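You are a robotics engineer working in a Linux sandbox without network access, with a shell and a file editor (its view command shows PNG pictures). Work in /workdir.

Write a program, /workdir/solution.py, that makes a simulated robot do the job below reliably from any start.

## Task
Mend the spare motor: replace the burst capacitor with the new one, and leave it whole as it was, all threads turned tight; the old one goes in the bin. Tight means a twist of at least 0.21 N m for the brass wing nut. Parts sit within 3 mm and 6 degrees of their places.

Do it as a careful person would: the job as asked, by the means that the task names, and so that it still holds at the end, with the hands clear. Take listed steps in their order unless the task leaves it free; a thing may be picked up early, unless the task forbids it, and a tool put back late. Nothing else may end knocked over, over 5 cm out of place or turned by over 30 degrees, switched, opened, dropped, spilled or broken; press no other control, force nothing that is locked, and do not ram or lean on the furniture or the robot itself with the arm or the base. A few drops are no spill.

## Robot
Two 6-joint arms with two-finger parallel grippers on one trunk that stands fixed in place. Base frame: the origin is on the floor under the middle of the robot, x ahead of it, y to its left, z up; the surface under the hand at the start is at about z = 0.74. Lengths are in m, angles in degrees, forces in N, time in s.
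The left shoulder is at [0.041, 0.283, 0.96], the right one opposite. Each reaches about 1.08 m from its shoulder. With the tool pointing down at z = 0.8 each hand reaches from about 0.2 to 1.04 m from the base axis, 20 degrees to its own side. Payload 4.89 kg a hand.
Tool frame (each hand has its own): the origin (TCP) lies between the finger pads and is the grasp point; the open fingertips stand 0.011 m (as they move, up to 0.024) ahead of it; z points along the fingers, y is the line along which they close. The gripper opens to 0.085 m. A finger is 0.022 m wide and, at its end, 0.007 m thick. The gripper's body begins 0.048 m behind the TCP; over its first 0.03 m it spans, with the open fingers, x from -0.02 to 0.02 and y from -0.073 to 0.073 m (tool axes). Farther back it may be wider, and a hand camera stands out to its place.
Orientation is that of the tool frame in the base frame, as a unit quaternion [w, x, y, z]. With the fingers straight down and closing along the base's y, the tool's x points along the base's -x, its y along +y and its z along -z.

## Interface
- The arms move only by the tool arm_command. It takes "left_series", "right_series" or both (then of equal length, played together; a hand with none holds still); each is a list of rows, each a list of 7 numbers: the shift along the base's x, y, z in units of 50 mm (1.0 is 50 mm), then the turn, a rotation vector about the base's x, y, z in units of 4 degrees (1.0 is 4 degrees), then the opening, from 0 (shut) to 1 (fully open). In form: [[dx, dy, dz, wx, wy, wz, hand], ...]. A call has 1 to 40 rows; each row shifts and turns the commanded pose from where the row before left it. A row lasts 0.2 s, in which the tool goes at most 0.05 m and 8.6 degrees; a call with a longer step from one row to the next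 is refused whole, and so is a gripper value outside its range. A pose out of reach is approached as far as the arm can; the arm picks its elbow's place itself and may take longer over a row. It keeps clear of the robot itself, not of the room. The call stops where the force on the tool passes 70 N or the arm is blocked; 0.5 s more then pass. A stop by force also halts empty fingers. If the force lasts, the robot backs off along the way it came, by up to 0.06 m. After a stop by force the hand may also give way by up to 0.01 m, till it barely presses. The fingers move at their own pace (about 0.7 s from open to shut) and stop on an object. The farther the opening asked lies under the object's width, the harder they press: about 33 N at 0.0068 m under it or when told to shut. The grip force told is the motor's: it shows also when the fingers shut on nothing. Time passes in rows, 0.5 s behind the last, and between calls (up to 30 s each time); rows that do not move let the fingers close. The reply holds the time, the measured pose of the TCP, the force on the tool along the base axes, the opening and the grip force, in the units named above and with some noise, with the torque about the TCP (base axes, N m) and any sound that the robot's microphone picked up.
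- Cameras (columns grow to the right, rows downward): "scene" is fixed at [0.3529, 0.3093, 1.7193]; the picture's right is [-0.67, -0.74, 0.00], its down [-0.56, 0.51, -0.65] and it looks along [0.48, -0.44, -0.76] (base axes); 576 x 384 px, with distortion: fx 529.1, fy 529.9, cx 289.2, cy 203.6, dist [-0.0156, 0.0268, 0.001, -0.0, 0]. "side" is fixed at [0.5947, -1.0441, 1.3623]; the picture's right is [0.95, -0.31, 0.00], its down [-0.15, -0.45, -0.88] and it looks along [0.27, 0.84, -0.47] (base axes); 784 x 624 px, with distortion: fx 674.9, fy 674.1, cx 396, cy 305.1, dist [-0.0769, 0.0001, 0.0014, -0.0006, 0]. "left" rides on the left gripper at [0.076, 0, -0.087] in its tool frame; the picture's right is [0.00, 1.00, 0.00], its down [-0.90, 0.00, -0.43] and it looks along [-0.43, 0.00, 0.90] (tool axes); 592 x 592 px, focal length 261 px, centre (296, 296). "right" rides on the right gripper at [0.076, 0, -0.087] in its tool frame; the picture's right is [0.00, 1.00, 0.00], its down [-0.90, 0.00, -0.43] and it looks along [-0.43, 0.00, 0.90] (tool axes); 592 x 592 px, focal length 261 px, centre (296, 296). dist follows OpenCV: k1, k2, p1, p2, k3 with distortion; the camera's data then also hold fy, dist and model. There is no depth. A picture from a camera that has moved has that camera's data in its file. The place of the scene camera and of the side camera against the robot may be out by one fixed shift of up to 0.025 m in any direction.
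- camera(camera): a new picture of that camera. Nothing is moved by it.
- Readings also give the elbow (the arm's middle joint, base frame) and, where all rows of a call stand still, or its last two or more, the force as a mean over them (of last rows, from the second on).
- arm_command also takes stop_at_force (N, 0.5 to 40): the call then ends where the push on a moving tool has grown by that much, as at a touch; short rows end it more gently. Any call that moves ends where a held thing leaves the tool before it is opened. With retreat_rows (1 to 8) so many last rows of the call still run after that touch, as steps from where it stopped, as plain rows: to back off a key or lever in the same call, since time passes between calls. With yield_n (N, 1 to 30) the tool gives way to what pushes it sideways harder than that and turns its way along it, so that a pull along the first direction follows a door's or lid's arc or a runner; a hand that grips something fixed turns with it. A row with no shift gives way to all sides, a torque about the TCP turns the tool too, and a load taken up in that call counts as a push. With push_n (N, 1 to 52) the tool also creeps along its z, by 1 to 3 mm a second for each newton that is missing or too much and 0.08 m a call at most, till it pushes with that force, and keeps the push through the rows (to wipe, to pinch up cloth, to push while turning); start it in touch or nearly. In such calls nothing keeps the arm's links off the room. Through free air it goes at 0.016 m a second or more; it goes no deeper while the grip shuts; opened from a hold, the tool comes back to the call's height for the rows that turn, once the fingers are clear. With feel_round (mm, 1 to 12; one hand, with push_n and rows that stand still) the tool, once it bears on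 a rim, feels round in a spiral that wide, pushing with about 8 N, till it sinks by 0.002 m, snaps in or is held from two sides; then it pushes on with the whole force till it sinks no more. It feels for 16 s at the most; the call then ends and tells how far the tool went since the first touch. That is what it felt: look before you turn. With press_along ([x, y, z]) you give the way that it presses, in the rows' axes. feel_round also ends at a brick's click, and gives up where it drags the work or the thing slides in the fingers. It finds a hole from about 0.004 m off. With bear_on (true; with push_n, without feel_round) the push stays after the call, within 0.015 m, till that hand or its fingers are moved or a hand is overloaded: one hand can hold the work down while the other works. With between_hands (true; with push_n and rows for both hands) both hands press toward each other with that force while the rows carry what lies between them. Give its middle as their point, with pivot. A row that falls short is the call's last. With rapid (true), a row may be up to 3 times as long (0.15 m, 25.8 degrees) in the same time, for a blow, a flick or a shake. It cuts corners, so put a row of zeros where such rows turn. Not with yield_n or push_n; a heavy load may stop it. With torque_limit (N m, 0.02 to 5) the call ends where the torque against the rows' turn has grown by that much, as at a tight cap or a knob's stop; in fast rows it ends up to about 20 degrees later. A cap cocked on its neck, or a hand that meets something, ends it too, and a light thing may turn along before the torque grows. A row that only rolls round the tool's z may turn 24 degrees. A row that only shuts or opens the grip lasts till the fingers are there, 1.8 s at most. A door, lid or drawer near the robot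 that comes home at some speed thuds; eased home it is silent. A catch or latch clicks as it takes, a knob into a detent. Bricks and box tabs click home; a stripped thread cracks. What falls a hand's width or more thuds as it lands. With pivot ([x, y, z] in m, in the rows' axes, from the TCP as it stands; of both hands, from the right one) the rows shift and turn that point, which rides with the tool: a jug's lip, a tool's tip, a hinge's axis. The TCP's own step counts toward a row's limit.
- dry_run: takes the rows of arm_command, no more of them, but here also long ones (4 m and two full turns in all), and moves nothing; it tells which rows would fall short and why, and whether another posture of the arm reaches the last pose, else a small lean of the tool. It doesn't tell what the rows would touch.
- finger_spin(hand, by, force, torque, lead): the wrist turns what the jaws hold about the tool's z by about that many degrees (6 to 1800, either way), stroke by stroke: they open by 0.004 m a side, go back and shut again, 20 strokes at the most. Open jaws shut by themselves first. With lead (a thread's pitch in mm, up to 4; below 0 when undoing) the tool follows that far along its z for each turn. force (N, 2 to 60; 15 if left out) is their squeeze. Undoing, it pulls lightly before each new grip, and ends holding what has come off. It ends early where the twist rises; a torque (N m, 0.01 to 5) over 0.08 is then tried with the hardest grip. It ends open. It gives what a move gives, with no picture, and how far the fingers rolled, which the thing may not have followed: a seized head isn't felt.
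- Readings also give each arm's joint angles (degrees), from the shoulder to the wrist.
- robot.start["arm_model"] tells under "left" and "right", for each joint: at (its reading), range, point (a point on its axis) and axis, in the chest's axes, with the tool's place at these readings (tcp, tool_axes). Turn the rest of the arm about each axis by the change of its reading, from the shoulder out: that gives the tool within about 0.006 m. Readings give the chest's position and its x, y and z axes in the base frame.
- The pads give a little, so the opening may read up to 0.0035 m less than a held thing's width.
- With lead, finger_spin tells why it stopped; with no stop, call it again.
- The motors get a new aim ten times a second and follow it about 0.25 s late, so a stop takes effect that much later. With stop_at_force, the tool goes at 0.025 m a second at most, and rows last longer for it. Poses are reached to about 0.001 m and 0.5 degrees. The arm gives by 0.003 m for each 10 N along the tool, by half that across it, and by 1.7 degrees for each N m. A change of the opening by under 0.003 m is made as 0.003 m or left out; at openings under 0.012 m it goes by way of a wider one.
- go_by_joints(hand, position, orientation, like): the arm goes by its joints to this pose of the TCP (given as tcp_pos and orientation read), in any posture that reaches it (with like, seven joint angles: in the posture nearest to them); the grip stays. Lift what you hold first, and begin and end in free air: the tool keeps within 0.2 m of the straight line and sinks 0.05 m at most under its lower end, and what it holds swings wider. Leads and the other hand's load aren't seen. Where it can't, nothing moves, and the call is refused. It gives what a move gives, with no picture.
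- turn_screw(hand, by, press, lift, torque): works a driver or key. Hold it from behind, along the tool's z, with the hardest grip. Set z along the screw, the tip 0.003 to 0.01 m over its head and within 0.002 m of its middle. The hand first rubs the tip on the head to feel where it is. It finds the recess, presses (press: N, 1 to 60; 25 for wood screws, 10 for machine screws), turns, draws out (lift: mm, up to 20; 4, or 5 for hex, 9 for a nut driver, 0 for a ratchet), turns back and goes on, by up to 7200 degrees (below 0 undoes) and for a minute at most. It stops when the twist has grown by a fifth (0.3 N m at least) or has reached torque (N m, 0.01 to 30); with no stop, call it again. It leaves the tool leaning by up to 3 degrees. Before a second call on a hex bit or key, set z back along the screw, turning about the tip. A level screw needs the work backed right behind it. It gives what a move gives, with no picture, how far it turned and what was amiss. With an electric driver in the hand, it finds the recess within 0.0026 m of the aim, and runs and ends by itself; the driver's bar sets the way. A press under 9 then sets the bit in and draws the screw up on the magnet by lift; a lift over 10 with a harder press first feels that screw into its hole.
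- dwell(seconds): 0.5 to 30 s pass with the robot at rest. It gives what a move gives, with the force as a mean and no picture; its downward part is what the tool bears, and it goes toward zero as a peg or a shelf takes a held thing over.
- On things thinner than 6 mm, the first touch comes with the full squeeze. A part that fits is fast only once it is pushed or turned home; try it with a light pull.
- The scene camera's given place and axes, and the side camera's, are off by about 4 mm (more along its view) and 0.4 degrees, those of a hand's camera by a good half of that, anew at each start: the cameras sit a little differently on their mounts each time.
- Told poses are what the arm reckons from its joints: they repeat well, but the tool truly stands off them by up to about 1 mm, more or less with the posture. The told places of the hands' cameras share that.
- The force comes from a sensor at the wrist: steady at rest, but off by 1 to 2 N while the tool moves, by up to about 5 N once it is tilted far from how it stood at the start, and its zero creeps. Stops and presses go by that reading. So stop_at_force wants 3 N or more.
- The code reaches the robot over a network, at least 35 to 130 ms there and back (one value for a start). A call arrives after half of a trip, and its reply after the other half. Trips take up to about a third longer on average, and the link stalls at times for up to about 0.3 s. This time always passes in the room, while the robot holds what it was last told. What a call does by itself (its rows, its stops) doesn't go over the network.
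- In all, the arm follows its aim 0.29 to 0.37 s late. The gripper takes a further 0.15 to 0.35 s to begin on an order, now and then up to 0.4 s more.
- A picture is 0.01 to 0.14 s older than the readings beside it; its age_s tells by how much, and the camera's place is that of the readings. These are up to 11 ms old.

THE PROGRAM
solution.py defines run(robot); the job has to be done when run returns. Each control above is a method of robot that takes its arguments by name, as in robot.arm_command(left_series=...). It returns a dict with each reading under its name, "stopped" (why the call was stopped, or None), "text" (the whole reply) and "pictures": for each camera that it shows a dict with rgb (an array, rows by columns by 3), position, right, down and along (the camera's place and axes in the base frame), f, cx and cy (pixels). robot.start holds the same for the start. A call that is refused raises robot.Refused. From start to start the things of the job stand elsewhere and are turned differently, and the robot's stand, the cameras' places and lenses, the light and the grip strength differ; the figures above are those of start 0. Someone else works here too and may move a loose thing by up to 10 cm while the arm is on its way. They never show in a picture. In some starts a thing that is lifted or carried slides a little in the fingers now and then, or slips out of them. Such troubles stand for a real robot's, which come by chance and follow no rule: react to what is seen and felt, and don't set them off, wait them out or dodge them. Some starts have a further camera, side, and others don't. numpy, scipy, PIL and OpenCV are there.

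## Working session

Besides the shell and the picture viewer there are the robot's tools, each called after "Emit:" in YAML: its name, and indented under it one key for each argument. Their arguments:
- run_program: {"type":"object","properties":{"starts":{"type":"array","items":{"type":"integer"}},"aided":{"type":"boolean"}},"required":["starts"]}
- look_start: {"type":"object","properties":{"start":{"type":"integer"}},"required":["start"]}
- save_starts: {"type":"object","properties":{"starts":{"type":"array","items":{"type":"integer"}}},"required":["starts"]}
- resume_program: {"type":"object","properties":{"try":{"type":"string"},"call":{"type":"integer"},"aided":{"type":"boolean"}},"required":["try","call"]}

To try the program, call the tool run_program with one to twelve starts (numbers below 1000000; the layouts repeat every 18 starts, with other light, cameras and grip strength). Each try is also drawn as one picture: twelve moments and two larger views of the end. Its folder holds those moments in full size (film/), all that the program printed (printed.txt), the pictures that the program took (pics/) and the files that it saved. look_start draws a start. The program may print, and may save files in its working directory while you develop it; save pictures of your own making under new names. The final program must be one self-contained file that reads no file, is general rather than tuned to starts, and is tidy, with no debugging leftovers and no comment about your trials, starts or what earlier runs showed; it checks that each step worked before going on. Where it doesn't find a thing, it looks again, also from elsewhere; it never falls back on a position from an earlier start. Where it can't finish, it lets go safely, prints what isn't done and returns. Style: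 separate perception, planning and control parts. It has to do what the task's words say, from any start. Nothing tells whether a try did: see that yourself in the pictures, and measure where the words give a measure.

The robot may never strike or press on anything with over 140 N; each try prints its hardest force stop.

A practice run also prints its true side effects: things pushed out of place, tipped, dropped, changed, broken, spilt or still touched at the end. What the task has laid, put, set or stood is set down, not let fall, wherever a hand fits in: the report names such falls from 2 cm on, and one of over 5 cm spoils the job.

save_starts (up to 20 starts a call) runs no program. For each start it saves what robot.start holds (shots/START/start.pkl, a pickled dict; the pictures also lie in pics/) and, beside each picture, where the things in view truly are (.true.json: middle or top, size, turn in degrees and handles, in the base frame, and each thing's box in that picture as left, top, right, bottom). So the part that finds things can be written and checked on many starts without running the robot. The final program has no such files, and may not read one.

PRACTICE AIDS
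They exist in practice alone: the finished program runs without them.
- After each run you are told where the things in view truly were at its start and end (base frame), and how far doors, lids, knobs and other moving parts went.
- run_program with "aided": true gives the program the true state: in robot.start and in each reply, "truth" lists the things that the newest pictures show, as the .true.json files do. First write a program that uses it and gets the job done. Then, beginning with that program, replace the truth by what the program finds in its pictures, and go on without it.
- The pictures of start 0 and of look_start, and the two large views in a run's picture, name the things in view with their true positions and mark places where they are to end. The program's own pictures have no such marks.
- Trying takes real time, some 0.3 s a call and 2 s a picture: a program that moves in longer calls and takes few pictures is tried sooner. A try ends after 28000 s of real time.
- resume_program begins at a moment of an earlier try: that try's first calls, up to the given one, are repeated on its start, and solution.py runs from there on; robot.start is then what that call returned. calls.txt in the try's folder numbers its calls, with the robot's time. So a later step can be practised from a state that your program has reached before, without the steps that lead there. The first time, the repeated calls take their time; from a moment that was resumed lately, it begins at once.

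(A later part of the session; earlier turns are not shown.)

```bash
cd /workdir; cat src/h_job.py
```

```text
# ======================================================================================
# Control: the job
# ======================================================================================

TIGHTENING_TWIST = 0.36     # N m; the nuts need 0.21
ATTEMPTS = 6


class Job(Worker):
    def __init__(self, robot):
        super().__init__(robot)
        self.nuts, self.terminals = {}, {}
        self.hood = self.old = self.new = self.bin = None

    def steps(self):
        """What is to be done, in order, as (description, action) pairs."""
        return [("find the motor", self.find_motor),
                ("find the new capacitor and the bin", self.survey),
                ("take off the right wing nut", lambda: self.remove_nut(self.nuts["right"])),
                ("take off the left wing nut", lambda: self.remove_nut(self.nuts["left"])),
                ("take off the hood", self.remove_hood),
                ("pull the right terminal", lambda: self.unplug(self.terminals["right"])),
                ("pull the left terminal", lambda: self.unplug(self.terminals["left"])),
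                ("put the burst capacitor in the bin", self.scrap_old),
                ("seat the new capacitor", self.seat_new),
                ("push on the right terminal", lambda: self.plug(self.terminals["right"])),
                ("push on the left terminal", lambda: self.plug(self.terminals["left"])),
                ("put the hood back", self.fit_hood),
                ("tighten the right wing nut", lambda: self.fit_nut(self.nuts["right"])),
                ("tighten the left wing nut", lambda: self.fit_nut(self.nuts["left"])),
                ("check that both wing nuts stay tight", self.go_round)]

    # ---- taking stock ----

    def find_motor(self):
        self.bench, views = None, []
        for side in self.hands:
            self.use(side)
            self.calibrate()
        for x, y in ((0.75, 0.12), (0.7, 0.35), (0.55, 0.15)):
            for side in (-1, 1):
                views += self.views_of((x, side * y, TABLE_HEIGHT + NUT_SEAT), 0.42, [0], 18)
            unit = find_unit(views)
            if unit is not None:
                break
        else:
            raise Trouble("the motor is not to be seen")
        self.set_up(unit)
        views = self.views_of(apply(self.hood.pose, (0, 0, 0.04)), 0.2, (60, -60, 0))
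        hood = adjusted(self.hood, views, 8 * MM, 4, rise=8 * MM)
        if hood is None:
            raise Trouble("the hood does not show clearly")
        self.set_up(raised(hood, -HOOD_SEAT))

    def set_up(self, unit):
        """Model the bench with the unit at this pose and all its parts fitted."""
        for name, side, look in (("right", -1, GREEN_TERMINAL_LOOK), ("left", 1, BLACK_TERMINAL_LOOK)):
            self.nuts[name] = Thing(f"{name} wing nut", NUT, NUT_LOOK, unit @ shift(0, side * STUD_Y, NUT_SEAT), side)
            self.terminals[name] = Thing(f"{name} terminal", TERMINAL, look, unit @ shift(0, side * TAB_Y, TERMINAL_SEAT), side)
        self.hood = Thing("hood", HOOD, HOOD_LOOK, unit @ shift(z=HOOD_SEAT))
        self.old = Thing("burst capacitor", CAPACITOR, OLD_CAPACITOR_LOOK, unit @ shift(z=CAPACITOR_SEAT))
        self.new = Thing("new capacitor", CAPACITOR, NEW_CAPACITOR_LOOK)
        self.new.home = self.old.home
        self.bin = Thing("bin", BIN, BIN_LOOK)
        self.bench = Bench(unit, [*self.nuts.values(), *self.terminals.values(), self.hood, self.old, self.new, self.bin])

    def survey(self):
        views = self.overview()
        self.bench.free_table = FreeTable(views, self.bench.unit)
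        for thing in (self.bin, self.new):
            thing.pose = find(thing, views, self.bench, place(self.bench.unit), (0.3, 0.55))
            self.examine(thing)

    # ---- the wing nuts ----

    def take_on_stud(self, nut):
        """Grip a nut on its stud, rather too low than too high, so that the pads cover its hub."""
        nut.pose = raised(nut.pose, -np.clip(nut.height, 0, 2 * MM))
        self.take(nut, [(0, nut.pose)])

    def regrip_nut(self, foot, back):
        """Open, turn the wrist back, and grip the nut again, whose foot is at that point."""
        hand, grasp = self.hand, next(NUT.grasps())[1]
        hand.load = Load(hand.load.thing, shift(z=hand.load.grip[2, 3]) @ FINGERS_DOWN)
        hand.play([NUT.opening, *hand.rolled(back)])
        hand.aim, hand.load = hand.pose, Load(hand.load.thing, inverse(grasp))
        hand.play([upright(foot, lean_and_yaw(hand.aim)[1]) @ grasp, None, 0.0], 1)
        if not hand.holds(NUT):
            raise Trouble(f"the jaws missed the {hand.load.thing.name}")

    def unscrew(self):
        """Undo the held nut by half turns until it comes free."""
        hand, nut = self.hand, self.hand.load.thing
        foot = place(nut.pose)
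        for stroke in range(30):
            before = place(nut.pose)
            angle = 180 if stroke else max(90 - hand.reach.roll(hand.pose), 5)
            hand.play(hand.rolled(angle, pitch=THREAD_PITCH), 1)
            foot[2] += angle / 360 * THREAD_PITCH
            if stroke in (1, 2):
                foot[:2] = (before + place(nut.pose))[:2] / 2
                nut.home = pose((*foot[:2], nut.home[2, 3]), nut.home[:3, :3])
            free = foot[2] - nut.home[2, 3] > 3.5 * MM and hand.comes_free()
            if not hand.holds(NUT):
                self.let_go()
                raise Trouble(f"the {nut.name} slid in the fingers")
            if free:
                return
            self.regrip_nut(foot, -180)
        raise Trouble(f"the {nut.name} does not come off")

    def run_down(self):
        """Turn the held nut down its stud by half turns until it bears on the hood."""
        hand, nut = self.hand, self.hand.load.thing
        foot = place(nut.pose)
        for stroke in range(30):
            before = place(nut.pose)
            angle = -180 if stroke else min(-80 - hand.reach.roll(hand.pose), -5)
            push = {"push_n": 5} if stroke < 2 else {}
            if hand.play(hand.rolled(angle, 15, THREAD_PITCH), 1, torque_limit=0.12, **push):
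                break
            if stroke < 2 and angle < -170:
                foot[:2] = (before + place(nut.pose))[:2] / 2
            if stroke == 3 and hand.comes_free():
                self.lift()
                raise Trouble(f"the {nut.name} does not take its thread")
            foot[2] = (foot[2] + angle / 360 * THREAD_PITCH + nut.pose[2, 3]) / 2
            self.regrip_nut(foot, 180)
        if nut.height > 4 * MM:
            raise Trouble(f"the {nut.name} does not run down")

    def tighten(self):
        """Turn the held nut in small steps until it is tight; tells False if it runs freely instead."""
        hand, twists = self.hand, [0.0]
        while len(twists) < 15 or (len(twists) < 80 and max(twists[-15:]) > 0.12):
            if hand.reach.roll(hand.pose) < -160:
                self.regrip_nut(place(hand.load.thing.pose), 180)
            hand.play(hand.rolled(-3 if twists[-1] < 0.25 else -1.5), 3)
            twists.append(hand.twist)
            if np.mean(twists[-2:]) >= TIGHTENING_TWIST:
                return True
        return False

    def remove_nut(self, nut):
        self.examine(nut)
        if nut.at_home:
            self.take_on_stud(nut)
            self.unscrew()
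            self.lift()
            self.park()
        elif not self.bench.is_on_table(nut):
            self.move_aside(nut)

    def fit_nut(self, nut):
        goals = [(abs(yaw) / 90, nut.home @ spin(z=yaw)) for yaw in range(-120, 121, 30)]
        self.make_ready(nut, goals)
        if nut.has_entered:
            self.take_on_stud(nut)
        else:
            self.take(nut, goals)
            hand, grip = self.hand, self.hand.load.grip
            yaw = hand.reach.bearing(tool_down(place(nut.home))) + 100
            self.insert(nut.home @ spin(z=yaw - lean_and_yaw(hand.tool_for(nut.home))[1]), 4)
            if has_slid(grip, hand.load) or not hand.holds(NUT):
                raise Trouble(f"the {nut.name} slid in the fingers")
            hand.press(5)
            self.run_down()
        for _ in range(3):
            if self.tighten():
                self.let_go()
                return self.check_seated(nut)
            self.run_down()
        raise Trouble(f"the {nut.name} does not get tight")

    def go_round(self):
        """Tightening one nut eases the other, so go over them in turn until one hardly gives."""
        for nut in 3 * list(self.nuts.values()):
            before = heading(nut.pose)
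            self.fit_nut(nut)
            if abs(wrap(heading(nut.pose) - before, 180)) < 8:
                return
        raise Trouble("the wing nuts do not stay tight")

    # ---- the hood ----

    def remove_hood(self):
        hood = self.hood
        self.examine(hood)
        if hood.at_home:
            self.take(hood, [(0, hood.pose)])
            if hood.is_seated:
                hood.home = upright((*place(hood.pose)[:2], hood.home[2, 3]), heading(hood.pose))
            self.lift()
            self.park()
        elif not self.bench.is_on_table(hood):
            self.move_aside(hood)

    def fit_hood(self):
        hood = self.hood
        self.make_ready(hood, [(0, hood.home)])
        if not hood.is_seated:
            self.insert(self.take(hood, [(0, hood.home)]), 6)
            self.let_go()
            self.check_seated(hood)

    # ---- the terminals ----

    def unplug(self, terminal):
        places = self.bench.board_places(terminal)
        if terminal.astray or not terminal.at_home:
            self.make_ready(terminal, places)
        if min(gap(terminal.pose, where)[0] for _, where in places) < 0.02:
            return
        if self.bench.choose_grasp(self.reaches, terminal, places) is None:
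            self.examine(self.new)
            self.move_aside(self.new)
        where = self.take(terminal, places)
        self.lift()
        self.set_down(where)

    def plug(self, terminal):
        terminal.home = self.new.pose @ shift(0, terminal.side * TAB_Y, TERMINAL_SEAT - CAPACITOR_SEAT)
        if terminal.astray or not terminal.at_home:
            self.make_ready(terminal, [(0, terminal.home)])
        seat = self.take(terminal, [(0, terminal.home)])
        self.hand.heard.clear()
        self.insert(seat, 4)
        for force in (20, 30, 40, 50):
            self.hand.press(force)
            if "snap" in self.hand.heard:
                return self.let_go()
        raise Trouble(f"the {terminal.name} did not snap home")

    # ---- the capacitors ----

    def scrap_old(self):
        old, bench = self.old, self.bench
        self.examine(self.bin)
        if old.astray or not old.at_home:
            self.examine(old)
        if bench.in_bin(old.pose):
            return
        if not old.at_home:
            self.make_ready(old, bin_places(self.bin.pose))
        where = self.take(old, bin_places(self.bin.pose))
        self.lift()
        view = self.bring(where, bench.lift(old, where))
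        seen = find(self.bin, [view], bench, place(self.bin.pose), (0.12, 0.12))
        if seen is None:
            raise Trouble("the bin is not where it was")
        self.bin.pose = seen
        where = bench.choose_goal(self.hand.reach, old, inverse(self.hand.load.grip), bin_places(seen))[1]
        if where is None:
            raise Trouble("the bin is out of this hand's reach")
        self.set_down(where)
        self.examine(old)
        if not bench.in_bin(old.pose):
            raise Trouble("the burst capacitor is not in the bin")

    def find_key(self):
        """Measure which way the new capacitor's key points."""
        new, views = self.new, []
        for yaws in ((-110, 0, 110), (140, 55, -55)):
            views += self.views_of(apply(new.pose, middle_of(new.look)), 0.22, yaws, 0)
            where = adjusted(new, views, 3 * MM, 0)
            if where is None:
                raise Trouble("the new capacitor is not where it was")
            where, sureness = turned_to_key(views, where)
            new.pose = fit_edges(new.look.shape, views, where, (MM, MM, 0, 0, 0, 3))[0]
            if sureness > 0.7:
                break

    def seat_new(self):
        new = self.new
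        self.make_ready(new, [(0, new.home)])
        if not new.is_seated:
            if not new.at_home:
                self.find_key()
            self.insert(self.take(new, [(0, new.home)]), 8, (0, 0, 4, -4, 8, -8))
            self.let_go()
            self.check_seated(new)


def attempt(job, action, troubles):
    """Try an action a few times, clearing up in between. Returns the last trouble if it never works."""
    last = None
    for _ in range(ATTEMPTS):
        try:
            if last:
                job.recover()
            action()
            return None
        except troubles as trouble:
            last = trouble
    return last


def run(robot):
    job, troubles = Job(robot), (Trouble, robot.Refused)
    steps = job.steps()
    for number, (_, action) in enumerate(steps):
        trouble = attempt(job, action, troubles)
        if trouble:
            print(f"Stopped because {trouble}. Not done: {'; '.join(text for text, _ in steps[number:])}.")
            attempt(job, job.recover, troubles)
            break
    attempt(job, job.leave, troubles)
```

```bash
cd /workdir; cat src/e_plan.py
```

```text
# ======================================================================================
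# Planning: reach, clearance, grasps and places
# ======================================================================================

FULL_OPENING = 0.085


class Reach:
    """What one arm can reach, from its joint model."""

    def __init__(self, start, side):
        model = start["arm_model"][side]
        point, axis, tcp = np.array(model["point"]), np.array(model["axis"]), np.array(model["tcp"])
        across = axis[1] * np.sign(axis[1][1])
        in_plane = np.eye(3) - np.outer(across, across)
        self.shoulder = np.array(start["chest position"]) + (*point[0][:2], point[1][2])
        self.span = sum(np.linalg.norm(in_plane @ (point[b] - point[a])) for a, b in ((1, 3), (3, 4)))
        back = ((tcp - point[5]) @ axis[6]) * axis[6]
        wrist, self.tool_length = tcp - back, np.linalg.norm(back)
        self.sideways = (wrist - point[0]) @ across
        self.wrist_length = np.linalg.norm(in_plane @ (wrist - point[4]))

    def bearing(self, tool):
        """The direction in which the arm stretches; the wrist's roll is counted from it."""
        wrist = place(tool) - self.tool_length * tool[:3, 2] - self.shoulder
        return np.degrees(np.arctan2(wrist[1], wrist[0]) - np.arcsin(self.sideways / np.hypot(*wrist[:2])))

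    def wrist_joints(self, tool):
        """The places of the wrist's three housings, from the forearm to the hand."""
        left = spin(z=self.bearing(tool))[:3, 1]
        outward = np.cross(tool[:3, 2], left)
        last = place(tool) - self.tool_length * tool[:3, 2]
        middle = last - self.wrist_length * outward / np.linalg.norm(outward)
        return np.array([middle - self.sideways * left, middle, last])

    def spare(self, tool):
        """How much farther the arm could stretch."""
        return self.span - np.linalg.norm(self.wrist_joints(tool)[0] - self.shoulder)

    def wrist_room(self, poses, obstacles):
        """How clear the wrist keeps of the obstacles; 1 is clear enough."""
        return clearance(np.vstack([self.wrist_joints(tool) for tool in poses]), [np.eye(4)], obstacles) / 0.06

    def roll(self, tool):
        return wrap(lean_and_yaw(tool)[1] - self.bearing(tool))

    def allows(self, tool, margin=2 * MM):
        """Whether a pose is in reach, with the camera well clear of the forearm."""
        sideways = tool[:3, 2] @ spin(z=self.bearing(tool))[:3, 1]
        return self.spare(tool) >= margin and abs(self.roll(tool)) < 165 and abs(sideways) < 0.6

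    def eased(self, tool, margin=4 * MM):
        """The pose, with the fingers leaning outward as far as it takes to reach it."""
        left = spin(z=self.bearing(tool))[:3, 1]
        for lean in range(0, 41):
            leaning = pose(place(tool), (spin(*(-lean * left)) @ tool)[:3, :3])
            if self.spare(leaning) >= margin:
                break
        return leaning

    def between(self, a, b, stride, turn):
        """Even steps from one pose to another, rolling the way that the wrist allows."""
        ends = [np.r_[place(p), lean_and_yaw(p)[0], self.bearing(p) + self.roll(p)] for p in (a, b)]
        way = ends[1] - ends[0]
        count = int(np.ceil(max(np.linalg.norm(way[:3]) / stride,
                                (np.linalg.norm(way[3:6]) + abs(way[6])) / turn, 1)))
        states = ends[0] + np.arange(1, count + 1)[:, None] / count * way
        return [pose(s[:3]) @ spin(*s[3:6]) @ spin(z=s[6]) @ FINGERS_DOWN for s in states]


def lean_and_yaw(tool):
    """A tool's orientation as a turn about the vertical and then a lean, a rotation vector."""
    level = tool @ FINGERS_DOWN
    axis = np.cross([0, 0, 1], level[:3, 2])
    lean = axis / (np.linalg.norm(axis) + 1e-12) * tilt(level)
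    return lean, heading(spin(*-lean) @ level)


def tool_down(xyz, yaw=0.0, lean=0.0):
    """Fingers down; at yaw 0 the camera is on the robot's side, and lean points them away from it."""
    return upright(xyz, yaw) @ spin(y=-lean) @ FINGERS_DOWN


def backed_off(tool, distance):
    """A tool's pose, drawn straight up, or back along the fingers if they lean far."""
    return raised(tool, distance) if tilt(tool) > 150 else tool @ shift(z=-distance)


def skin(blocks, step=9 * MM):
    """Points on the surfaces of some blocks."""
    points = []
    for block in blocks:
        axes = [np.linspace(a, b, int(np.ceil(abs(b - a) / step)) + 1) for a, b in zip(block.low, block.high)]
        grid = np.array(list(itertools.product(*axes)))
        if block.is_round:
            middle, radius = (block.low + block.high)[:2] / 2, (block.high - block.low)[0] / 2
            out = grid[:, :2] - middle
            grid[:, :2] = middle + out * np.minimum(1, radius / (np.linalg.norm(out, axis=1, keepdims=True) + 1e-9))
        points.append(grid[block.distance(grid) > -1e-6])
    return np.vstack(points)


@functools.lru_cache(maxsize=None)
def hand_skin(opening):
    half, tip = opening / 2, finger_tip(opening)
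    blocks = [Block((-0.02, -0.04, -0.08), (0.02, 0.04, -0.048)),
              Block.column(0.04, -0.2, -0.075),
              Block((-0.057, -0.02, -0.125), (-0.04, 0.02, -0.085)),
              Block((0.05, -0.025, -0.125), (0.1, 0.025, -0.07))]
    for side in (-1, 1):
        blocks += [Block((-0.011, side * half, tip - 0.038), (0.011, side * (half + 0.008), tip)),
                   Block((-0.008, side * half, tip - 0.038), (0.008, side * (half + 0.015), tip - 0.008)),
                   Block((-0.02, side * half, -0.05), (0.02, side * (half + 0.031), tip - 0.037)),
                   Block((-0.02, side * 0.04, -0.11), (0.02, side * (0.064 + 0.2 * half), -0.048))]
    return skin(blocks)


def clearance(points, poses, obstacles):
    """The least distance between a body, at any of some poses, and the obstacles; up to 6 cm."""
    world = np.vstack([apply(p, points) for p in poses])
    hull = corners(world.min(0), world.max(0))
    least = 0.06
    for where, block in obstacles:
        local = apply(inverse(where), hull)
        if np.maximum(local.min(0) - block.high, block.low - local.max(0)).max() < least:
            least = min(least, block.distance(apply(inverse(where), world)).min())
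    return least


class Bench:
    """Where everything is, as far as is known, and the plans that follow from that."""

    def __init__(self, unit, things):
        self.unit, self.things = unit, things
        self.free_table = None

    @property
    def table_z(self):
        return self.unit[2, 3]

    @property
    def ground(self):
        return [(self.unit, block) for block in GROUND]

    def obstacles(self, without=(), leads=True, ground=True):
        found = [(self.unit, block) for block in MOTOR_BLOCKS + (GROUND if ground else [])]
        if self.free_table:
            found.append((self.free_table.back @ spin(y=34), Block((0, -0.15, 0), (0.3, 0.34, 0.33))))
        for thing in self.things:
            if thing.pose is not None and thing not in without:
                found += [(thing.pose, block) for block in thing.part.blocks]
                if leads and thing.part is TERMINAL and not thing.at_home:
                    found.append((self.unit, lead_block(thing.side)))
        return found

    def surfaces(self, thing):
        """The level tops that a loose thing can rest on, as (pose, block) pairs."""
        found = self.ground
        for other in self.things:
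            if other.pose is not None and other is not thing and thing.part not in (HOOD, BIN):
                if other.part is BIN:
                    found.append((other.pose, Block((-0.07, -0.06, 0), (0.07, 0.06, BIN_FLOOR))))
                elif other.part is HOOD and thing.part is NUT:
                    found.append((other.pose, HOOD.blocks[0]))
                elif other.part is CAPACITOR and thing.part is TERMINAL and other.at_home:
                    found.append((other.pose, CAPACITOR.blocks[0]))
        return found

    def levels(self, thing, point, spans=(0, 0)):
        """The heights of the surfaces within these spans of a point, the highest first."""
        found = set()
        for where, block in self.surfaces(thing):
            local = apply(inverse(where), point)
            if block.distance(np.array([[*local[:2], block.high[2]]]))[0] <= np.hypot(*spans):
                found.add(where[2, 3] + block.high[2])
        return sorted(found, reverse=True) or [self.table_z]

    def has_room(self, thing, where):
        """Whether a pose is not taken by something else; the bin may have anything in it."""
        without = self.things if thing.part is BIN else [thing]
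        return clearance(middle_of(thing.look)[None], [where], self.obstacles(without, leads=False)) > 2 * MM

    def can_rest(self, thing, where, level):
        """Whether a pose on that level is free and has a surface under it."""
        return level in self.levels(thing, apply(where, middle_of(thing.look)), (5 * MM, 5 * MM)) and self.has_room(thing, where)

    def seat_is_open(self, thing):
        """Whether a thing has a seat, with nothing else on it."""
        return thing.home is not None and not any(
            other is not thing and other.at_home and gap(other.home, thing.home)[0] < 5 * MM for other in self.things)

    def viewpoint(self, reach, target, distance, yaw=0.0, aside=12.0):
        """A clear hand pose that shows the target from that far at least, by that angle off the fingers."""
        for farther in np.arange(0, 0.3, 0.015):
            tool = viewpoint(reach, target, distance + farther, yaw, aside)
            if clearance(hand_skin(FULL_OPENING), [tool], self.obstacles()) > 0.02:
                break
        return tool

    def route(self, reach, start, goal, opening, load=None):
        """Waypoints from one hovering pose to another: up, across and down. Also tells if they leave ample room."""
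        body, carried = hand_skin(round(opening, 3)), []
        if load:
            carried = [load.thing]
            body = np.vstack([body, apply(load.grip, skin(load.thing.part.blocks))])
        obstacles = self.obstacles(carried)
        front = -self.unit[:3, 0]
        level = max(start[2, 3], goal[2, 3])
        rises, detours, options = np.arange(0, 0.2, 0.02), (0, 0.085, 0.13), []
        if load and load.thing.part is TERMINAL:    # its lead holds it back
            rises, detours = rises[rises <= max(self.table_z + 0.19 - level, 0)], (0,)
        for rise, out, back in itertools.product(rises, detours, detours):
            first, last = (raised(p, level + rise - p[2, 3]) for p in (start, goal))
            stops = [first, *(shift(*way * front) @ p for way, p in ((out, first), (back, last)) if way), last]
            stops = [start] + [reach.eased(p) for p in stops] + [goal]
            leaning = max(gap(stops[1], first)[1], gap(stops[-2], last)[1])
            options.append((rise + 0.55 * (out + back) + 0.004 * leaning, stops))
        at_ends = clearance(body, [start, goal], obstacles)
        best = (-1.0, None)
        for _, stops in sorted(options, key=lambda option: option[0]):
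            legs = [reach.between(a, b, 0.012, 8) for a, b in zip(stops, stops[1:])]
            across = sum(legs[1:-1], [stops[1]])
            score = min(clearance(body, across, obstacles) / 0.018, reach.wrist_room(across[::3], obstacles),
                        1 + (clearance(body, legs[0] + legs[-1], obstacles) - min(at_ends - MM, 0.012)) / 0.012)
            if score >= 1:
                return stops[1:], clearance(body, [goal], self.obstacles(carried, leads=False)) > 2 * MM
            best = max(best, (score, stops[1:]), key=lambda option: option[0])
        if best[0] < 0.3:
            raise Trouble("no clear way for the hand")
        return best[1], False

    def in_bin(self, where):
        """Whether a pose lies within the bin's walls."""
        return any((np.abs(apply(inverse(thing.pose), place(where))) < (0.075, 0.065, BIN_HEIGHT)).all()
                   for thing in self.things if thing.part is BIN and thing.pose is not None)

    def is_on_table(self, thing):
        """Whether a thing rests on the table, out of the way of the work on the unit."""
        outline = apply(thing.pose, thing.look.shape.corners)
        near = clearance(outline, [np.eye(4)], [(self.unit, block) for block in (BOARD, TERMINAL_ROOM)])
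        return outline[:, 2].min() < self.table_z + 3 * MM and near > 0.01

    def neighbour(self, thing):
        """The nearest thing that crowds this one and can be moved; None if there is none."""
        outline = skin(thing.part.blocks)
        rooms = {other: clearance(outline, [thing.pose], [(other.pose, block) for block in other.part.blocks])
                 for other in self.things if other.part in (NUT, HOOD, CAPACITOR) and other is not thing
                 and other.pose is not None and not other.at_home and not self.in_bin(other.pose)}
        return min((other for other in rooms if rooms[other] < 0.05), key=rooms.get, default=None)

    def lift(self, thing, where):
        """How far a thing has to rise straight up from that pose to be free."""
        if thing.home is not None and np.hypot(*(where - thing.home)[:2, 3]) < 5 * MM:
            return max(thing.home[2, 3] + thing.part.depth + 6 * MM - where[2, 3], 0.0)
        return BIN_HEIGHT + 6 * MM if self.in_bin(where) else 0.02

    def grasp_cost(self, reach, thing, grasp, where):
        """How awkward it is to hold a thing so at that place, and to come and go."""
        tool, part = where @ grasp, thing.part
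        ends = [tool, raised(tool, self.lift(thing, where))]
        if not reach.allows(ends[0]) or not reach.allows(ends[1], -MM):
            return np.inf
        body, way = hand_skin(part.opening), list(ends)
        if tilt(tool) <= 150:
            way += [backed_off(tool, 0.02)] + [raised(backed_off(tool, 0.04), height) for height in np.arange(0, 0.15, 0.02)]
        others = self.obstacles([thing] + [t for t in self.things if t.part is part is TERMINAL], ground=False)
        room, headroom = clearance(body, way, others), clearance(body, [tool], self.ground)
        if room < part.least_room or headroom < 0.5 * MM or reach.wrist_room(way, others + self.ground) < 1:
            return np.inf
        spare = min(reach.spare(p) for p in ends)
        tightness = max(0, 0.015 - room) + max(0, 0.003 - headroom) + max(0, 0.015 - spare) + max(0, 0.15 - spare) / 50
        return tightness / MM + max(0, abs(reach.roll(tool)) - 100) / 20

    def choose_goal(self, reach, thing, grasp, goals, limit=np.inf):
        """The cost and pose of the goal that suits a grasp best. goals are (cost, pose) pairs."""
        best = (limit, None)
        for cost, goal in sorted(goals, key=lambda option: option[0]):
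            if cost < best[0]:
                cost += self.grasp_cost(reach, thing, grasp, goal)
                if cost < best[0]:
                    best = (cost, goal)
        return best

    def choose_grasp(self, reaches, thing, goals):
        """The hand, the grasp and the goal that suit taking an upright thing best; None if none does."""
        where, best = gripped_pose(thing), (np.inf, None)
        for side, reach in reaches.items():
            for cost, grasp in thing.part.grasps():
                if cost < best[0]:
                    cost += self.grasp_cost(reach, thing, grasp, where)
                    extra, goal = self.choose_goal(reach, thing, grasp, goals, best[0] - cost)
                    if goal is not None:
                        best = (cost + extra, (side, grasp, goal))
        return best[1]

    def choose_pinch(self, reaches, thing):
        """The hand and the grasp that get a thing best from how it lies to a free place; None if none does."""
        options = [(cost + min([np.inf] + [extra for extra, _ in releases(thing, grasp)]), grasp)
                   for cost, grasp in pinches(thing)]
        plans = []
        for cost, grasp in sorted(options, key=lambda option: option[0]):
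            if np.isinf(cost) or len(plans) >= 40:
                break
            plans += [(cost + extra, side, grasp) for side, reach in reaches.items()
                      for extra in [self.grasp_cost(reach, thing, grasp, thing.pose)] if extra < np.inf]
        best = (np.inf, None)
        for cost, side, grasp in sorted(plans, key=lambda plan: plan[0])[:12]:
            release = min(extra for extra, _ in releases(thing, grasp))
            extra, where = self.free_place(reaches[side], thing, grasp, best[0] - cost + release)
            if where is not None:
                best = (cost - release + extra, (side, grasp))
        return best[1]

    def free_place(self, reach, thing, grasp, limit=np.inf):
        """The cost and pose of the best place to leave a thing for a while, held with that grasp."""
        best = (limit, None)
        for cost, turn in releases(thing, grasp):
            if thing.part is TERMINAL:
                best = self.board_place(reach, thing, grasp, turn, cost, best)
                continue
            for yaw in (0, 45, -45, 90, -90, 135, -135):
                lie = spin(z=yaw - lean_and_yaw(turn @ grasp)[1]) @ turn
                awry = abs(yaw) + (thing.part is HOOD) * abs(wrap(heading(lie) - heading(thing.home)))
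                top_to_unit = max(0, lie[:3, 2] @ self.unit[:3, 0]) * (tilt(lie) > 65)
                best = self.table_place(reach, thing, grasp, lie, cost + awry / 15 + 20 * top_to_unit, best)
        return best

    def table_place(self, reach, thing, grasp, turn, base_cost, best):
        """The cost and pose of the best place on the table for a thing turned so, if it beats the best so far."""
        outline, body = skin(thing.part.blocks), hand_skin(thing.part.opening)
        others = self.obstacles([thing], ground=False) + self.ground[1:]
        spots = apply(self.unit, grid((0.15, 0.36, 0), 0.012) + (-0.05, -0.06, 0))
        ways = np.linalg.norm(spots - place(thing.home), axis=1)
        for k in np.argsort(ways):
            cost = base_cost + 60 * ways[k]
            if cost >= best[0]:
                break
            if self.free_table.room(spots[k:k + 1]) < 0.02:
                continue
            where = shift(*spots[k]) @ turn
            tool, border = where @ grasp, self.free_table.room(apply(where, outline))
            way = [tool, raised(tool, 0.05), backed_off(tool, 0.04)]
            cost += 2 * max(0, 0.04 - border) / MM
            if border < 0.012 or cost >= best[0] or not reach.allows(way[1], 0.02):
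                continue
            room = clearance(outline, [where], others + [(self.unit, TERMINAL_ROOM)])
            cost += max(0, 0.045 - room) / MM
            if room > 0.012 and cost < best[0] and reach.wrist_room(way, others + self.ground) >= 1:
                hand_room = clearance(body, way, others)
                cost += max(0, 0.035 - hand_room) / MM
                if hand_room > 0.012 and cost < best[0]:
                    best = (cost, where)
        return best

    def board_place(self, reach, terminal, grasp, turn, base_cost, best):
        """As table_place, for a terminal. Its lead must not wind up, and lying it is best got at in front."""
        spots = self.board_places(terminal, (15,))[-1:] if tilt(turn) > 65 else self.board_places(terminal, range(-60, 91, 15))
        goals = [(base_cost + cost, spot @ turn) for cost, spot in spots
                 if abs(reach.roll(spot @ turn @ grasp) - reach.roll(terminal.pose @ grasp)) < 180]
        return min(best, self.choose_goal(reach, terminal, grasp, goals, best[0]), key=lambda option: option[0])

    def board_places(self, terminal, twists=(0,)):
        """Where a terminal can stand on the board beside its post, twisted so far from how its lead wants it."""
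        return [(cost + abs(twist) / 8, self.unit @ upright((x, terminal.side * 0.13, BOARD_TOP), terminal.side * (twist - 15)))
                for cost, x in ((0, 0.015), (3, 0.0), (8, -0.01), (20, -0.025)) for twist in twists]

    def lead_route(self, terminal, goal):
        """Poses that take a terminal to over a goal, passing behind the post as its lead does."""
        start, end = ((inverse(self.unit) @ p)[:2, 3] * (1, terminal.side) for p in (terminal.pose, goal))
        passes = [point for point in ((0.035, 0.03), (0.035, 0.09)) if (point[1] - start[1]) * (point[1] - end[1]) < 0]
        if not passes:
            return []
        return [self.unit @ upright((x, terminal.side * out, TERMINAL_SEAT + np.interp(out, (0.09, 0.13), (0.035, 0.015))),
                                    terminal.side * np.interp(out, (0.03, 0.13), (0, -15)))
                for x, out in [start, *(passes if start[1] < end[1] else passes[::-1]), end]]

    def beneath(self, thing):
        """Where a thing comes to rest if it drops straight down."""
        if thing.at_home:
            return thing.home if thing.part is not NUT else thing.pose
        return upright((*place(thing.pose)[:2], self.levels(thing, place(thing.pose))[0]), heading(thing.pose))


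def pinches(thing):
    """(cost, pose of the tool in the part's frame) for the ways to pinch a thing as it lies, with the jaws level."""
    part, where = thing.part, thing.pose
    if tilt(where) > 20:
        yaw, turns = np.degrees(np.arctan2(where[1, 2], where[0, 2])), (0, 180)
    else:
        yaw, turns = heading(where), (0, 180, 90, -90)
    ways = [(0, point, turn) for point in part.pinches for turn in turns]
    if part is NUT:     # it fits between the jaws whichever way they are turned
        ways += [(60 + abs(wrap(turn, 90)) / 3, middle_of(thing.look), turn) for turn in range(0, 360, 30)]
    body, own = hand_skin(part.opening), [(np.eye(4), block) for block in part.blocks]
    for (cost, point, turn), lean in itertools.product(ways, range(-70, 71, 10)):
        aim = inverse(where) @ tool_down(apply(where, point), yaw + turn, lean)
        for inset, aside in np.array(list(itertools.product((1.5, 3, 5, 8, 12), (0, 4, -4, 7, -7)))) * MM:
            grasp = aim @ shift(aside, 0, inset - finger_tip(0.6 * part.opening))
            if inset < 2 * part.bite and clearance(body, [grasp], own) > 2 * MM:
                shallow = max(0, 1 - min(inset, 0.011 - abs(aside)) / part.bite)
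                yield cost + 12 * shallow + max(0, abs(lean) - 30) / 4, grasp


def releases(thing, grasp):
    """(cost, pose over the origin) for the ways to let go of a thing.

    It is nearly upright if the hand can lean that far, else on its side or leaning so that it settles
    there, and it may have a few millimetres to sink where the fingertips come down first.
    """
    angle, options = tilt(thing.pose), []
    for goal in [*range(0, thing.part.steady + 1, 5), 90, min(angle, 150)]:
        where = resting(thing.look, spin(*tipping_axis(thing.pose) * goal), (0, 0, 0))
        lean = 180 - tilt(where @ grasp)
        sink = max(0, MM - apply(where @ grasp, hand_skin(thing.part.opening))[:, 2].min())
        if goal <= angle and lean < 72 and sink < 8 * MM:
            fallen = 0 if goal <= 65 else 30 if goal == 90 < angle else 50
            options.append((goal / 3 + fallen + max(0, lean - 40) / 4 + 4 * sink / MM, raised(where, sink)))
    return options


def gripped_pose(thing):
    """The pose that a thing takes when the jaws close on it: they straighten a leaning terminal."""
    if thing.part is not TERMINAL or thing.at_home or thing.has_fallen:
        return thing.pose
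    where, look = thing.pose, thing.look
    turn = pose(rot=where[:3, :3]) @ spin(y=np.degrees(np.arctan2(where[2, 0], where[2, 2])))
    level = apply(where, look.shape.corners)[:, 2].min()
    return resting(look, turn, (*apply(where, middle_of(look))[:2], level))


def has_slid(grip, load):
    """Whether a load lies notably otherwise in the fingers than with that grip."""
    point = (0, 0, load.thing.part.grip_height)
    return np.linalg.norm(apply(grip, point) - apply(load.grip, point)) > 2.5 * MM or tilt(inverse(grip) @ load.grip) > 4


def rest_pose(reach):
    return tool_down(reach.shoulder + (0.44, -0.09 * np.sign(reach.shoulder[1]), 0.16))


def bin_places(bin_pose):
    """Where a capacitor can stand in the bin, as (cost, pose) pairs."""
    offsets = [(0, 0), (0.025, 0), (-0.025, 0), (0, 0.018), (0, -0.018)]
    return [(150 * np.hypot(x, y) + abs(yaw) / 90, upright(apply(bin_pose, (x, y, BIN_FLOOR)), yaw))
            for x, y in offsets for yaw in (0, 45, -45, 90, -90)]


def viewpoint(reach, target, distance, yaw, aside):
    """A hand pose that shows the target from that far, by that angle off the fingers."""
    tool = tool_down((0, 0, 0), yaw)
    for _ in range(4):
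        camera = pose(rot=tool[:3, :3]) @ CAMERA_MOUNT @ spin(x=aside)
        tool = reach.eased(pose(target - apply(camera, (0, 0, distance)), tool[:3, :3]), 0.01)
    return tool
```

```bash
cd /workdir; cat src/f_hand.py; cat src/c_models.py
```

```text
# ======================================================================================
# Control: one hand
# ======================================================================================

class Hand:
    """Moves one arm and keeps its latest readings."""

    def __init__(self, robot, side):
        self.robot, self.side = robot, side
        self.reach = Reach(robot.start, side)
        self.reading = robot.start
        self.aim = self.pose
        self.opening = FULL_OPENING
        self.mount = CAMERA_MOUNT
        self.load = None
        self.heard = []
        self.has_bumped = False

    @property
    def pose(self):
        w, x, y, z = self.reading[self.side + "_orientation"]
        return pose(self.reading[self.side + "_tcp_pos"], Rotation.from_quat([x, y, z, w]).as_matrix())

    @property
    def width(self):
        return self.reading[self.side + "_width"]

    @property
    def twist(self):
        return self.reading[self.side + "_moment"][2]

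    @property
    def is_empty(self):
        """Whether the jaws have shut on nothing."""
        return self.width < MM

    def holds(self, part):
        return -3 * MM < self.width - part.width < 2 * MM

    def carry(self, thing, grip):
        self.load = Load(thing, grip)
        thing.pose = self.pose @ grip

    def tool_for(self, where):
        """The hand's pose that puts its load there."""
        return where @ inverse(self.load.grip)

    def look(self):
        picture = self.robot.camera(camera=self.side)["pictures"][self.side]
        axes = np.array([picture["right"], picture["down"], picture["along"]]).T
        turn = Rotation.from_matrix(axes @ CAMERA_MOUNT[:3, :3].T).as_matrix()
        return View(picture, pose(place(self.pose), turn), self.mount, self.width)

    def play(self, steps, rest=0, **options):
        """Run through steps, one a row, then stand for some rows. Returns why it stopped, if it did.

        A step is a pose for the hand or an opening for the jaws.
        """
        steps = list(steps) + [None] * rest
        for start in range(0, len(steps), 40):
            stopped = self._command(steps[start:start + 40], **options)
            has_slipped = "left the tool" in (stopped or "")
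            if has_slipped:
                self._command([None] * 4)
            if self.load:
                self.carry(*self.load)
                if has_slipped or self.is_empty:
                    raise Trouble(f"the {self.load.thing.name} slipped out of the fingers")
            if stopped:
                return stopped
        return None

    def _command(self, steps, **options):
        rows = [self._row(step) for step in steps]
        self.reading = self.robot.arm_command(**{self.side + "_series": rows}, **options)
        self.heard += [text[6:].strip() for text in self.reading["text"].split("\n") if text.startswith("heard:")]
        self.has_bumped |= "passed its limit" in (self.reading["stopped"] or "")
        if self.reading["stopped"] or "push_n" in options:
            self.aim = self.pose
        return self.reading["stopped"]

    def _row(self, step):
        before = self.aim
        if isinstance(step, np.ndarray):
            self.aim = step
        elif step is not None:
            self.opening = step
        turn = Rotation.from_matrix(self.aim[:3, :3] @ before[:3, :3].T).as_rotvec(degrees=True)
        way = (place(self.aim) - place(before)) / 0.05
        return [float(value) for value in (*way, *turn / 4, self.opening / FULL_OPENING)]

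    def move(self, *stops, stride=0.012, last_stride=None, rest=2, **options):
        """Go through some poses, by stride a row; last_stride is for the way to the last of them."""
        poses = [self.aim]
        for stop in stops:
            poses += self.reach.between(poses[-1], stop, last_stride if last_stride and stop is stops[-1] else stride, 8)
        return self.play(poses[1:], rest, **options)

    def go(self, *stops, **options):
        """As move, where nothing should stop the hand."""
        stopped = self.move(*stops, **options)
        if stopped:
            raise Trouble(f"the {self.side} hand was {stopped}")

    def creep(self, target, force=8.0):
        """Go gently to a pose close to other things, and take out what is left of the way."""
        self.go(target, stride=5 * MM, stop_at_force=force)
        for _ in range(2):
            distance, angle = gap(self.pose, target)
            if distance < 0.7 * MM and angle < 0.5:
                break
            self.aim = self.pose
            self.go(target)

    def lower(self, depth, force=4.0):
        """Go straight down until something is touched; tells whether it was."""
        return bool(self.move(raised(self.aim, -depth), stride=3 * MM, rest=0, stop_at_force=force))

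    def back_off(self):
        self.aim = self.pose
        self.go(backed_off(self.aim, 0.012), self.reach.eased(backed_off(self.aim, 0.04)), stop_at_force=25)

    def comes_free(self):
        """Whether the load follows a light pull; if it does not, the hand goes back."""
        level = self.pose[2, 3]
        self.move(raised(self.aim, 3 * MM))
        if self.pose[2, 3] - level > 2 * MM:
            return True
        self.play([raised(self.aim, -3 * MM)])
        return False

    def rolled(self, angle, rate=22.5, pitch=0.0):
        """The steps of a turn about the load's axis, counter-clockwise as seen from above."""
        count = int(np.ceil(abs(angle) / rate))
        axis = shift(*place(self.load.grip)[:2])
        return [raised(self.aim @ axis @ spin(z=-done) @ inverse(axis), done * pitch / 360)
                for done in np.arange(1, count + 1) * angle / count]

    def press(self, force, feel=None):
        """Push straight down; with feel, search that far around for the way in."""
        options = {"feel_round": feel / MM} if feel else {}
        return self.play([], 3 if feel else 10, push_n=force, press_along=[0, 0, -1], **options)

    def set_jaws(self, opening):
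        self.play([opening], 1)



# ======================================================================================
# Perception: what the parts look like
# ======================================================================================

PAD_LINES = [((-10.7, 42.6, -20), (-10.7, 42.6, 7)), ((-7, 42.6, 10.7), (7, 42.6, 10.7)),
             ((10.7, 44.2, -25), (10.7, 44.2, 7)), ((10.7, 49.6, -25), (10.7, 49.6, 7)),
             ((10.7, 44, 8), (10.7, 49, 8)), ((10.7, 45, -26.25), (10.7, 49.5, -26.25))]
OPEN_PADS = Shape([], [np.array(ends) * (1, side, 1) for ends in PAD_LINES for side in (-1, 1)], step=0.8)

WING = [(4, 2), (11, 4.4), (14.5, 14.8), (12.8, 17.4), (11.5, 17.6), (8.5, 16.5), (4.7, 7)]
NUT_SHAPE = Shape(
    solids=[lathe((6.5, 0), (6.5, 7.7), sides=24)]
    + [[(side * x, y, z) for x, z in WING for y in (-1.5, 1.5)] for side in (-1, 1)],
    marks=loop(circle(3.2, 7.7, sides=16)),
    core=[*circle(4.8, 6, sides=8), *((side * x, 0, z) for side in (-1, 1) for x, z in ((8, 6), (10, 10), (12, 14)))],
    step=1)
HOOD_SHAPE = Shape(
    solids=[corners((-31.8, -73.8, 34), (32, 73.8, 42)), corners((-32, -73.8, 0), (-29, 73.8, 41.8)),
            *(corners((-31.8, side * 71, 0), (31.8, side * 74, 41.8)) for side in (-1, 1)),
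            lathe((8.4, 42), (8.4, 50)), lathe((11.8, 50), (11.8, 63.5), (9, 66.3))],
    marks=loop(circle(3.6, 42, y=-56, sides=12)) + loop(circle(3.6, 42, y=56, sides=12))
    + loop([(-32, -35.6, 7.7), (-32, 35.6, 7.7), (-32, 35.6, 28.8), (-32, -35.6, 28.8)]),
    core=list(itertools.product((-26, 26), (-68, -42, 42, 68), (8, 39))), step=2)
TERMINAL_SHAPE = Shape(
    solids=[bevelled((-5.2, -6, 0), (5.2, 6, 26), 1.3), lathe((2.6, 5), (2.6, 10), x=6, sides=12)[:, ::-1]],
    core=[*itertools.product((-3.3, 3.3), (-4, 4), (2.5, 9, 16, 23)), (8, 0, 6), (12, 0, 6)], step=1)
CAPACITOR_SHAPE = Shape(
    solids=[lathe((21, 0), (22.5, 2), (22.5, 86), (19.6, 88)), corners((-26.1, -2.8, 3.3), (-22, 2.8, 26.6)),
            corners((-0.4, 9, 88), (0.4, 15, 96.5)), corners((-0.4, -15, 88), (0.4, -9, 96.5))],
    marks=loop(circle(17.2, 88, sides=64)), core=lathe((17, 8), (17, 45), (17, 84), sides=6))
BIN_SHAPE = Shape(
    solids=[[(a * (x + dx), b * (y + dy), z) for x, y, z in ((71, 61, 0), (75, 65, 50))
             for dx, dy in ((0, -9), (-2.6, -2.6), (-9, 0)) for a in (-1, 1) for b in (-1, 1)]],
    core=list(itertools.product((-64, -30, 30, 64), (-54, 0, 54), (10, 46))), step=4)


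# Colours are functions of log(red / green), log(blue / green) and log(green), positive where they apply.

def brass(red, blue, level):
    glare = level + blue - 5.42
    return np.maximum(np.minimum(-blue - 0.33, 0.55 - red), glare)


def green(red, blue, level):
    return -red - 0.12


def black(red, blue, level):
    return np.maximum(0.24 - (red - blue), (4.0 - level) / 4)


def dark(red, blue, level):
    return (4.5 - level) / 4


def grey(red, blue, level):
    return 0.17 - (red - blue)


def grey_or_rust(red, blue, level):
    return np.maximum(black(red, blue, level), -blue - 0.25)


def yellow(red, blue, level):
    return -blue - 0.55


def hood_paint(red, blue, level):
    return np.maximum(np.minimum(0.05 - red, -0.03 - red - blue), yellow(red, blue, level))


def bin_paint(red, blue, level):
    return red - 0.47


# A mark is a coloured patch that tells one side of a part from the opposite one; flip swaps the two.
Mark = namedtuple("Mark", "points normal colour flip")
HOOD_LABEL = Mark(grid((0, 0.03, 0.006), 0.006) + (-0.032, 0, 0.018), (-1, 0, 0), yellow, spin(z=180))
CAPACITOR_LID = Mark(grid((0.01, 0.01, 0), 0.005) + (0, 0, 0.088), (0, 0, 1), dark, shift(z=0.088) @ spin(x=180))

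# period is the turn after which a part looks the same, and turn and step tell how finely to search
# for it. falls are the ways in which it can lie when it has fallen over, give or take sway.
Look = namedtuple("Look", "shape colour period turn step falls sway mark", defaults=[(), 0, None])
NUT_LOOK = Look(NUT_SHAPE, brass, 180, 6, MM,
                [spin(x=90) @ spin(z=roll) for roll in range(-20, 21, 10)] + [spin(x=116), spin(x=179)])
HOOD_LOOK = Look(HOOD_SHAPE, hood_paint, 360, 4, 2.5 * MM,
                 [spin(y=angle) for angle in (-133, -90, 90, 133)] + [spin(x=-90), spin(x=90)], 10, HOOD_LABEL)
GREEN_TERMINAL_LOOK = Look(TERMINAL_SHAPE, green, 360, 20, 1.2 * MM, sway=10)
BLACK_TERMINAL_LOOK = GREEN_TERMINAL_LOOK._replace(colour=black)
NEW_CAPACITOR_LOOK = Look(CAPACITOR_SHAPE, grey, 360, 360, 1.5 * MM, [spin(y=90)], 10, CAPACITOR_LID)
OLD_CAPACITOR_LOOK = NEW_CAPACITOR_LOOK._replace(colour=grey_or_rust)
BIN_LOOK = Look(BIN_SHAPE, bin_paint, 180, 5, 3 * MM)
```

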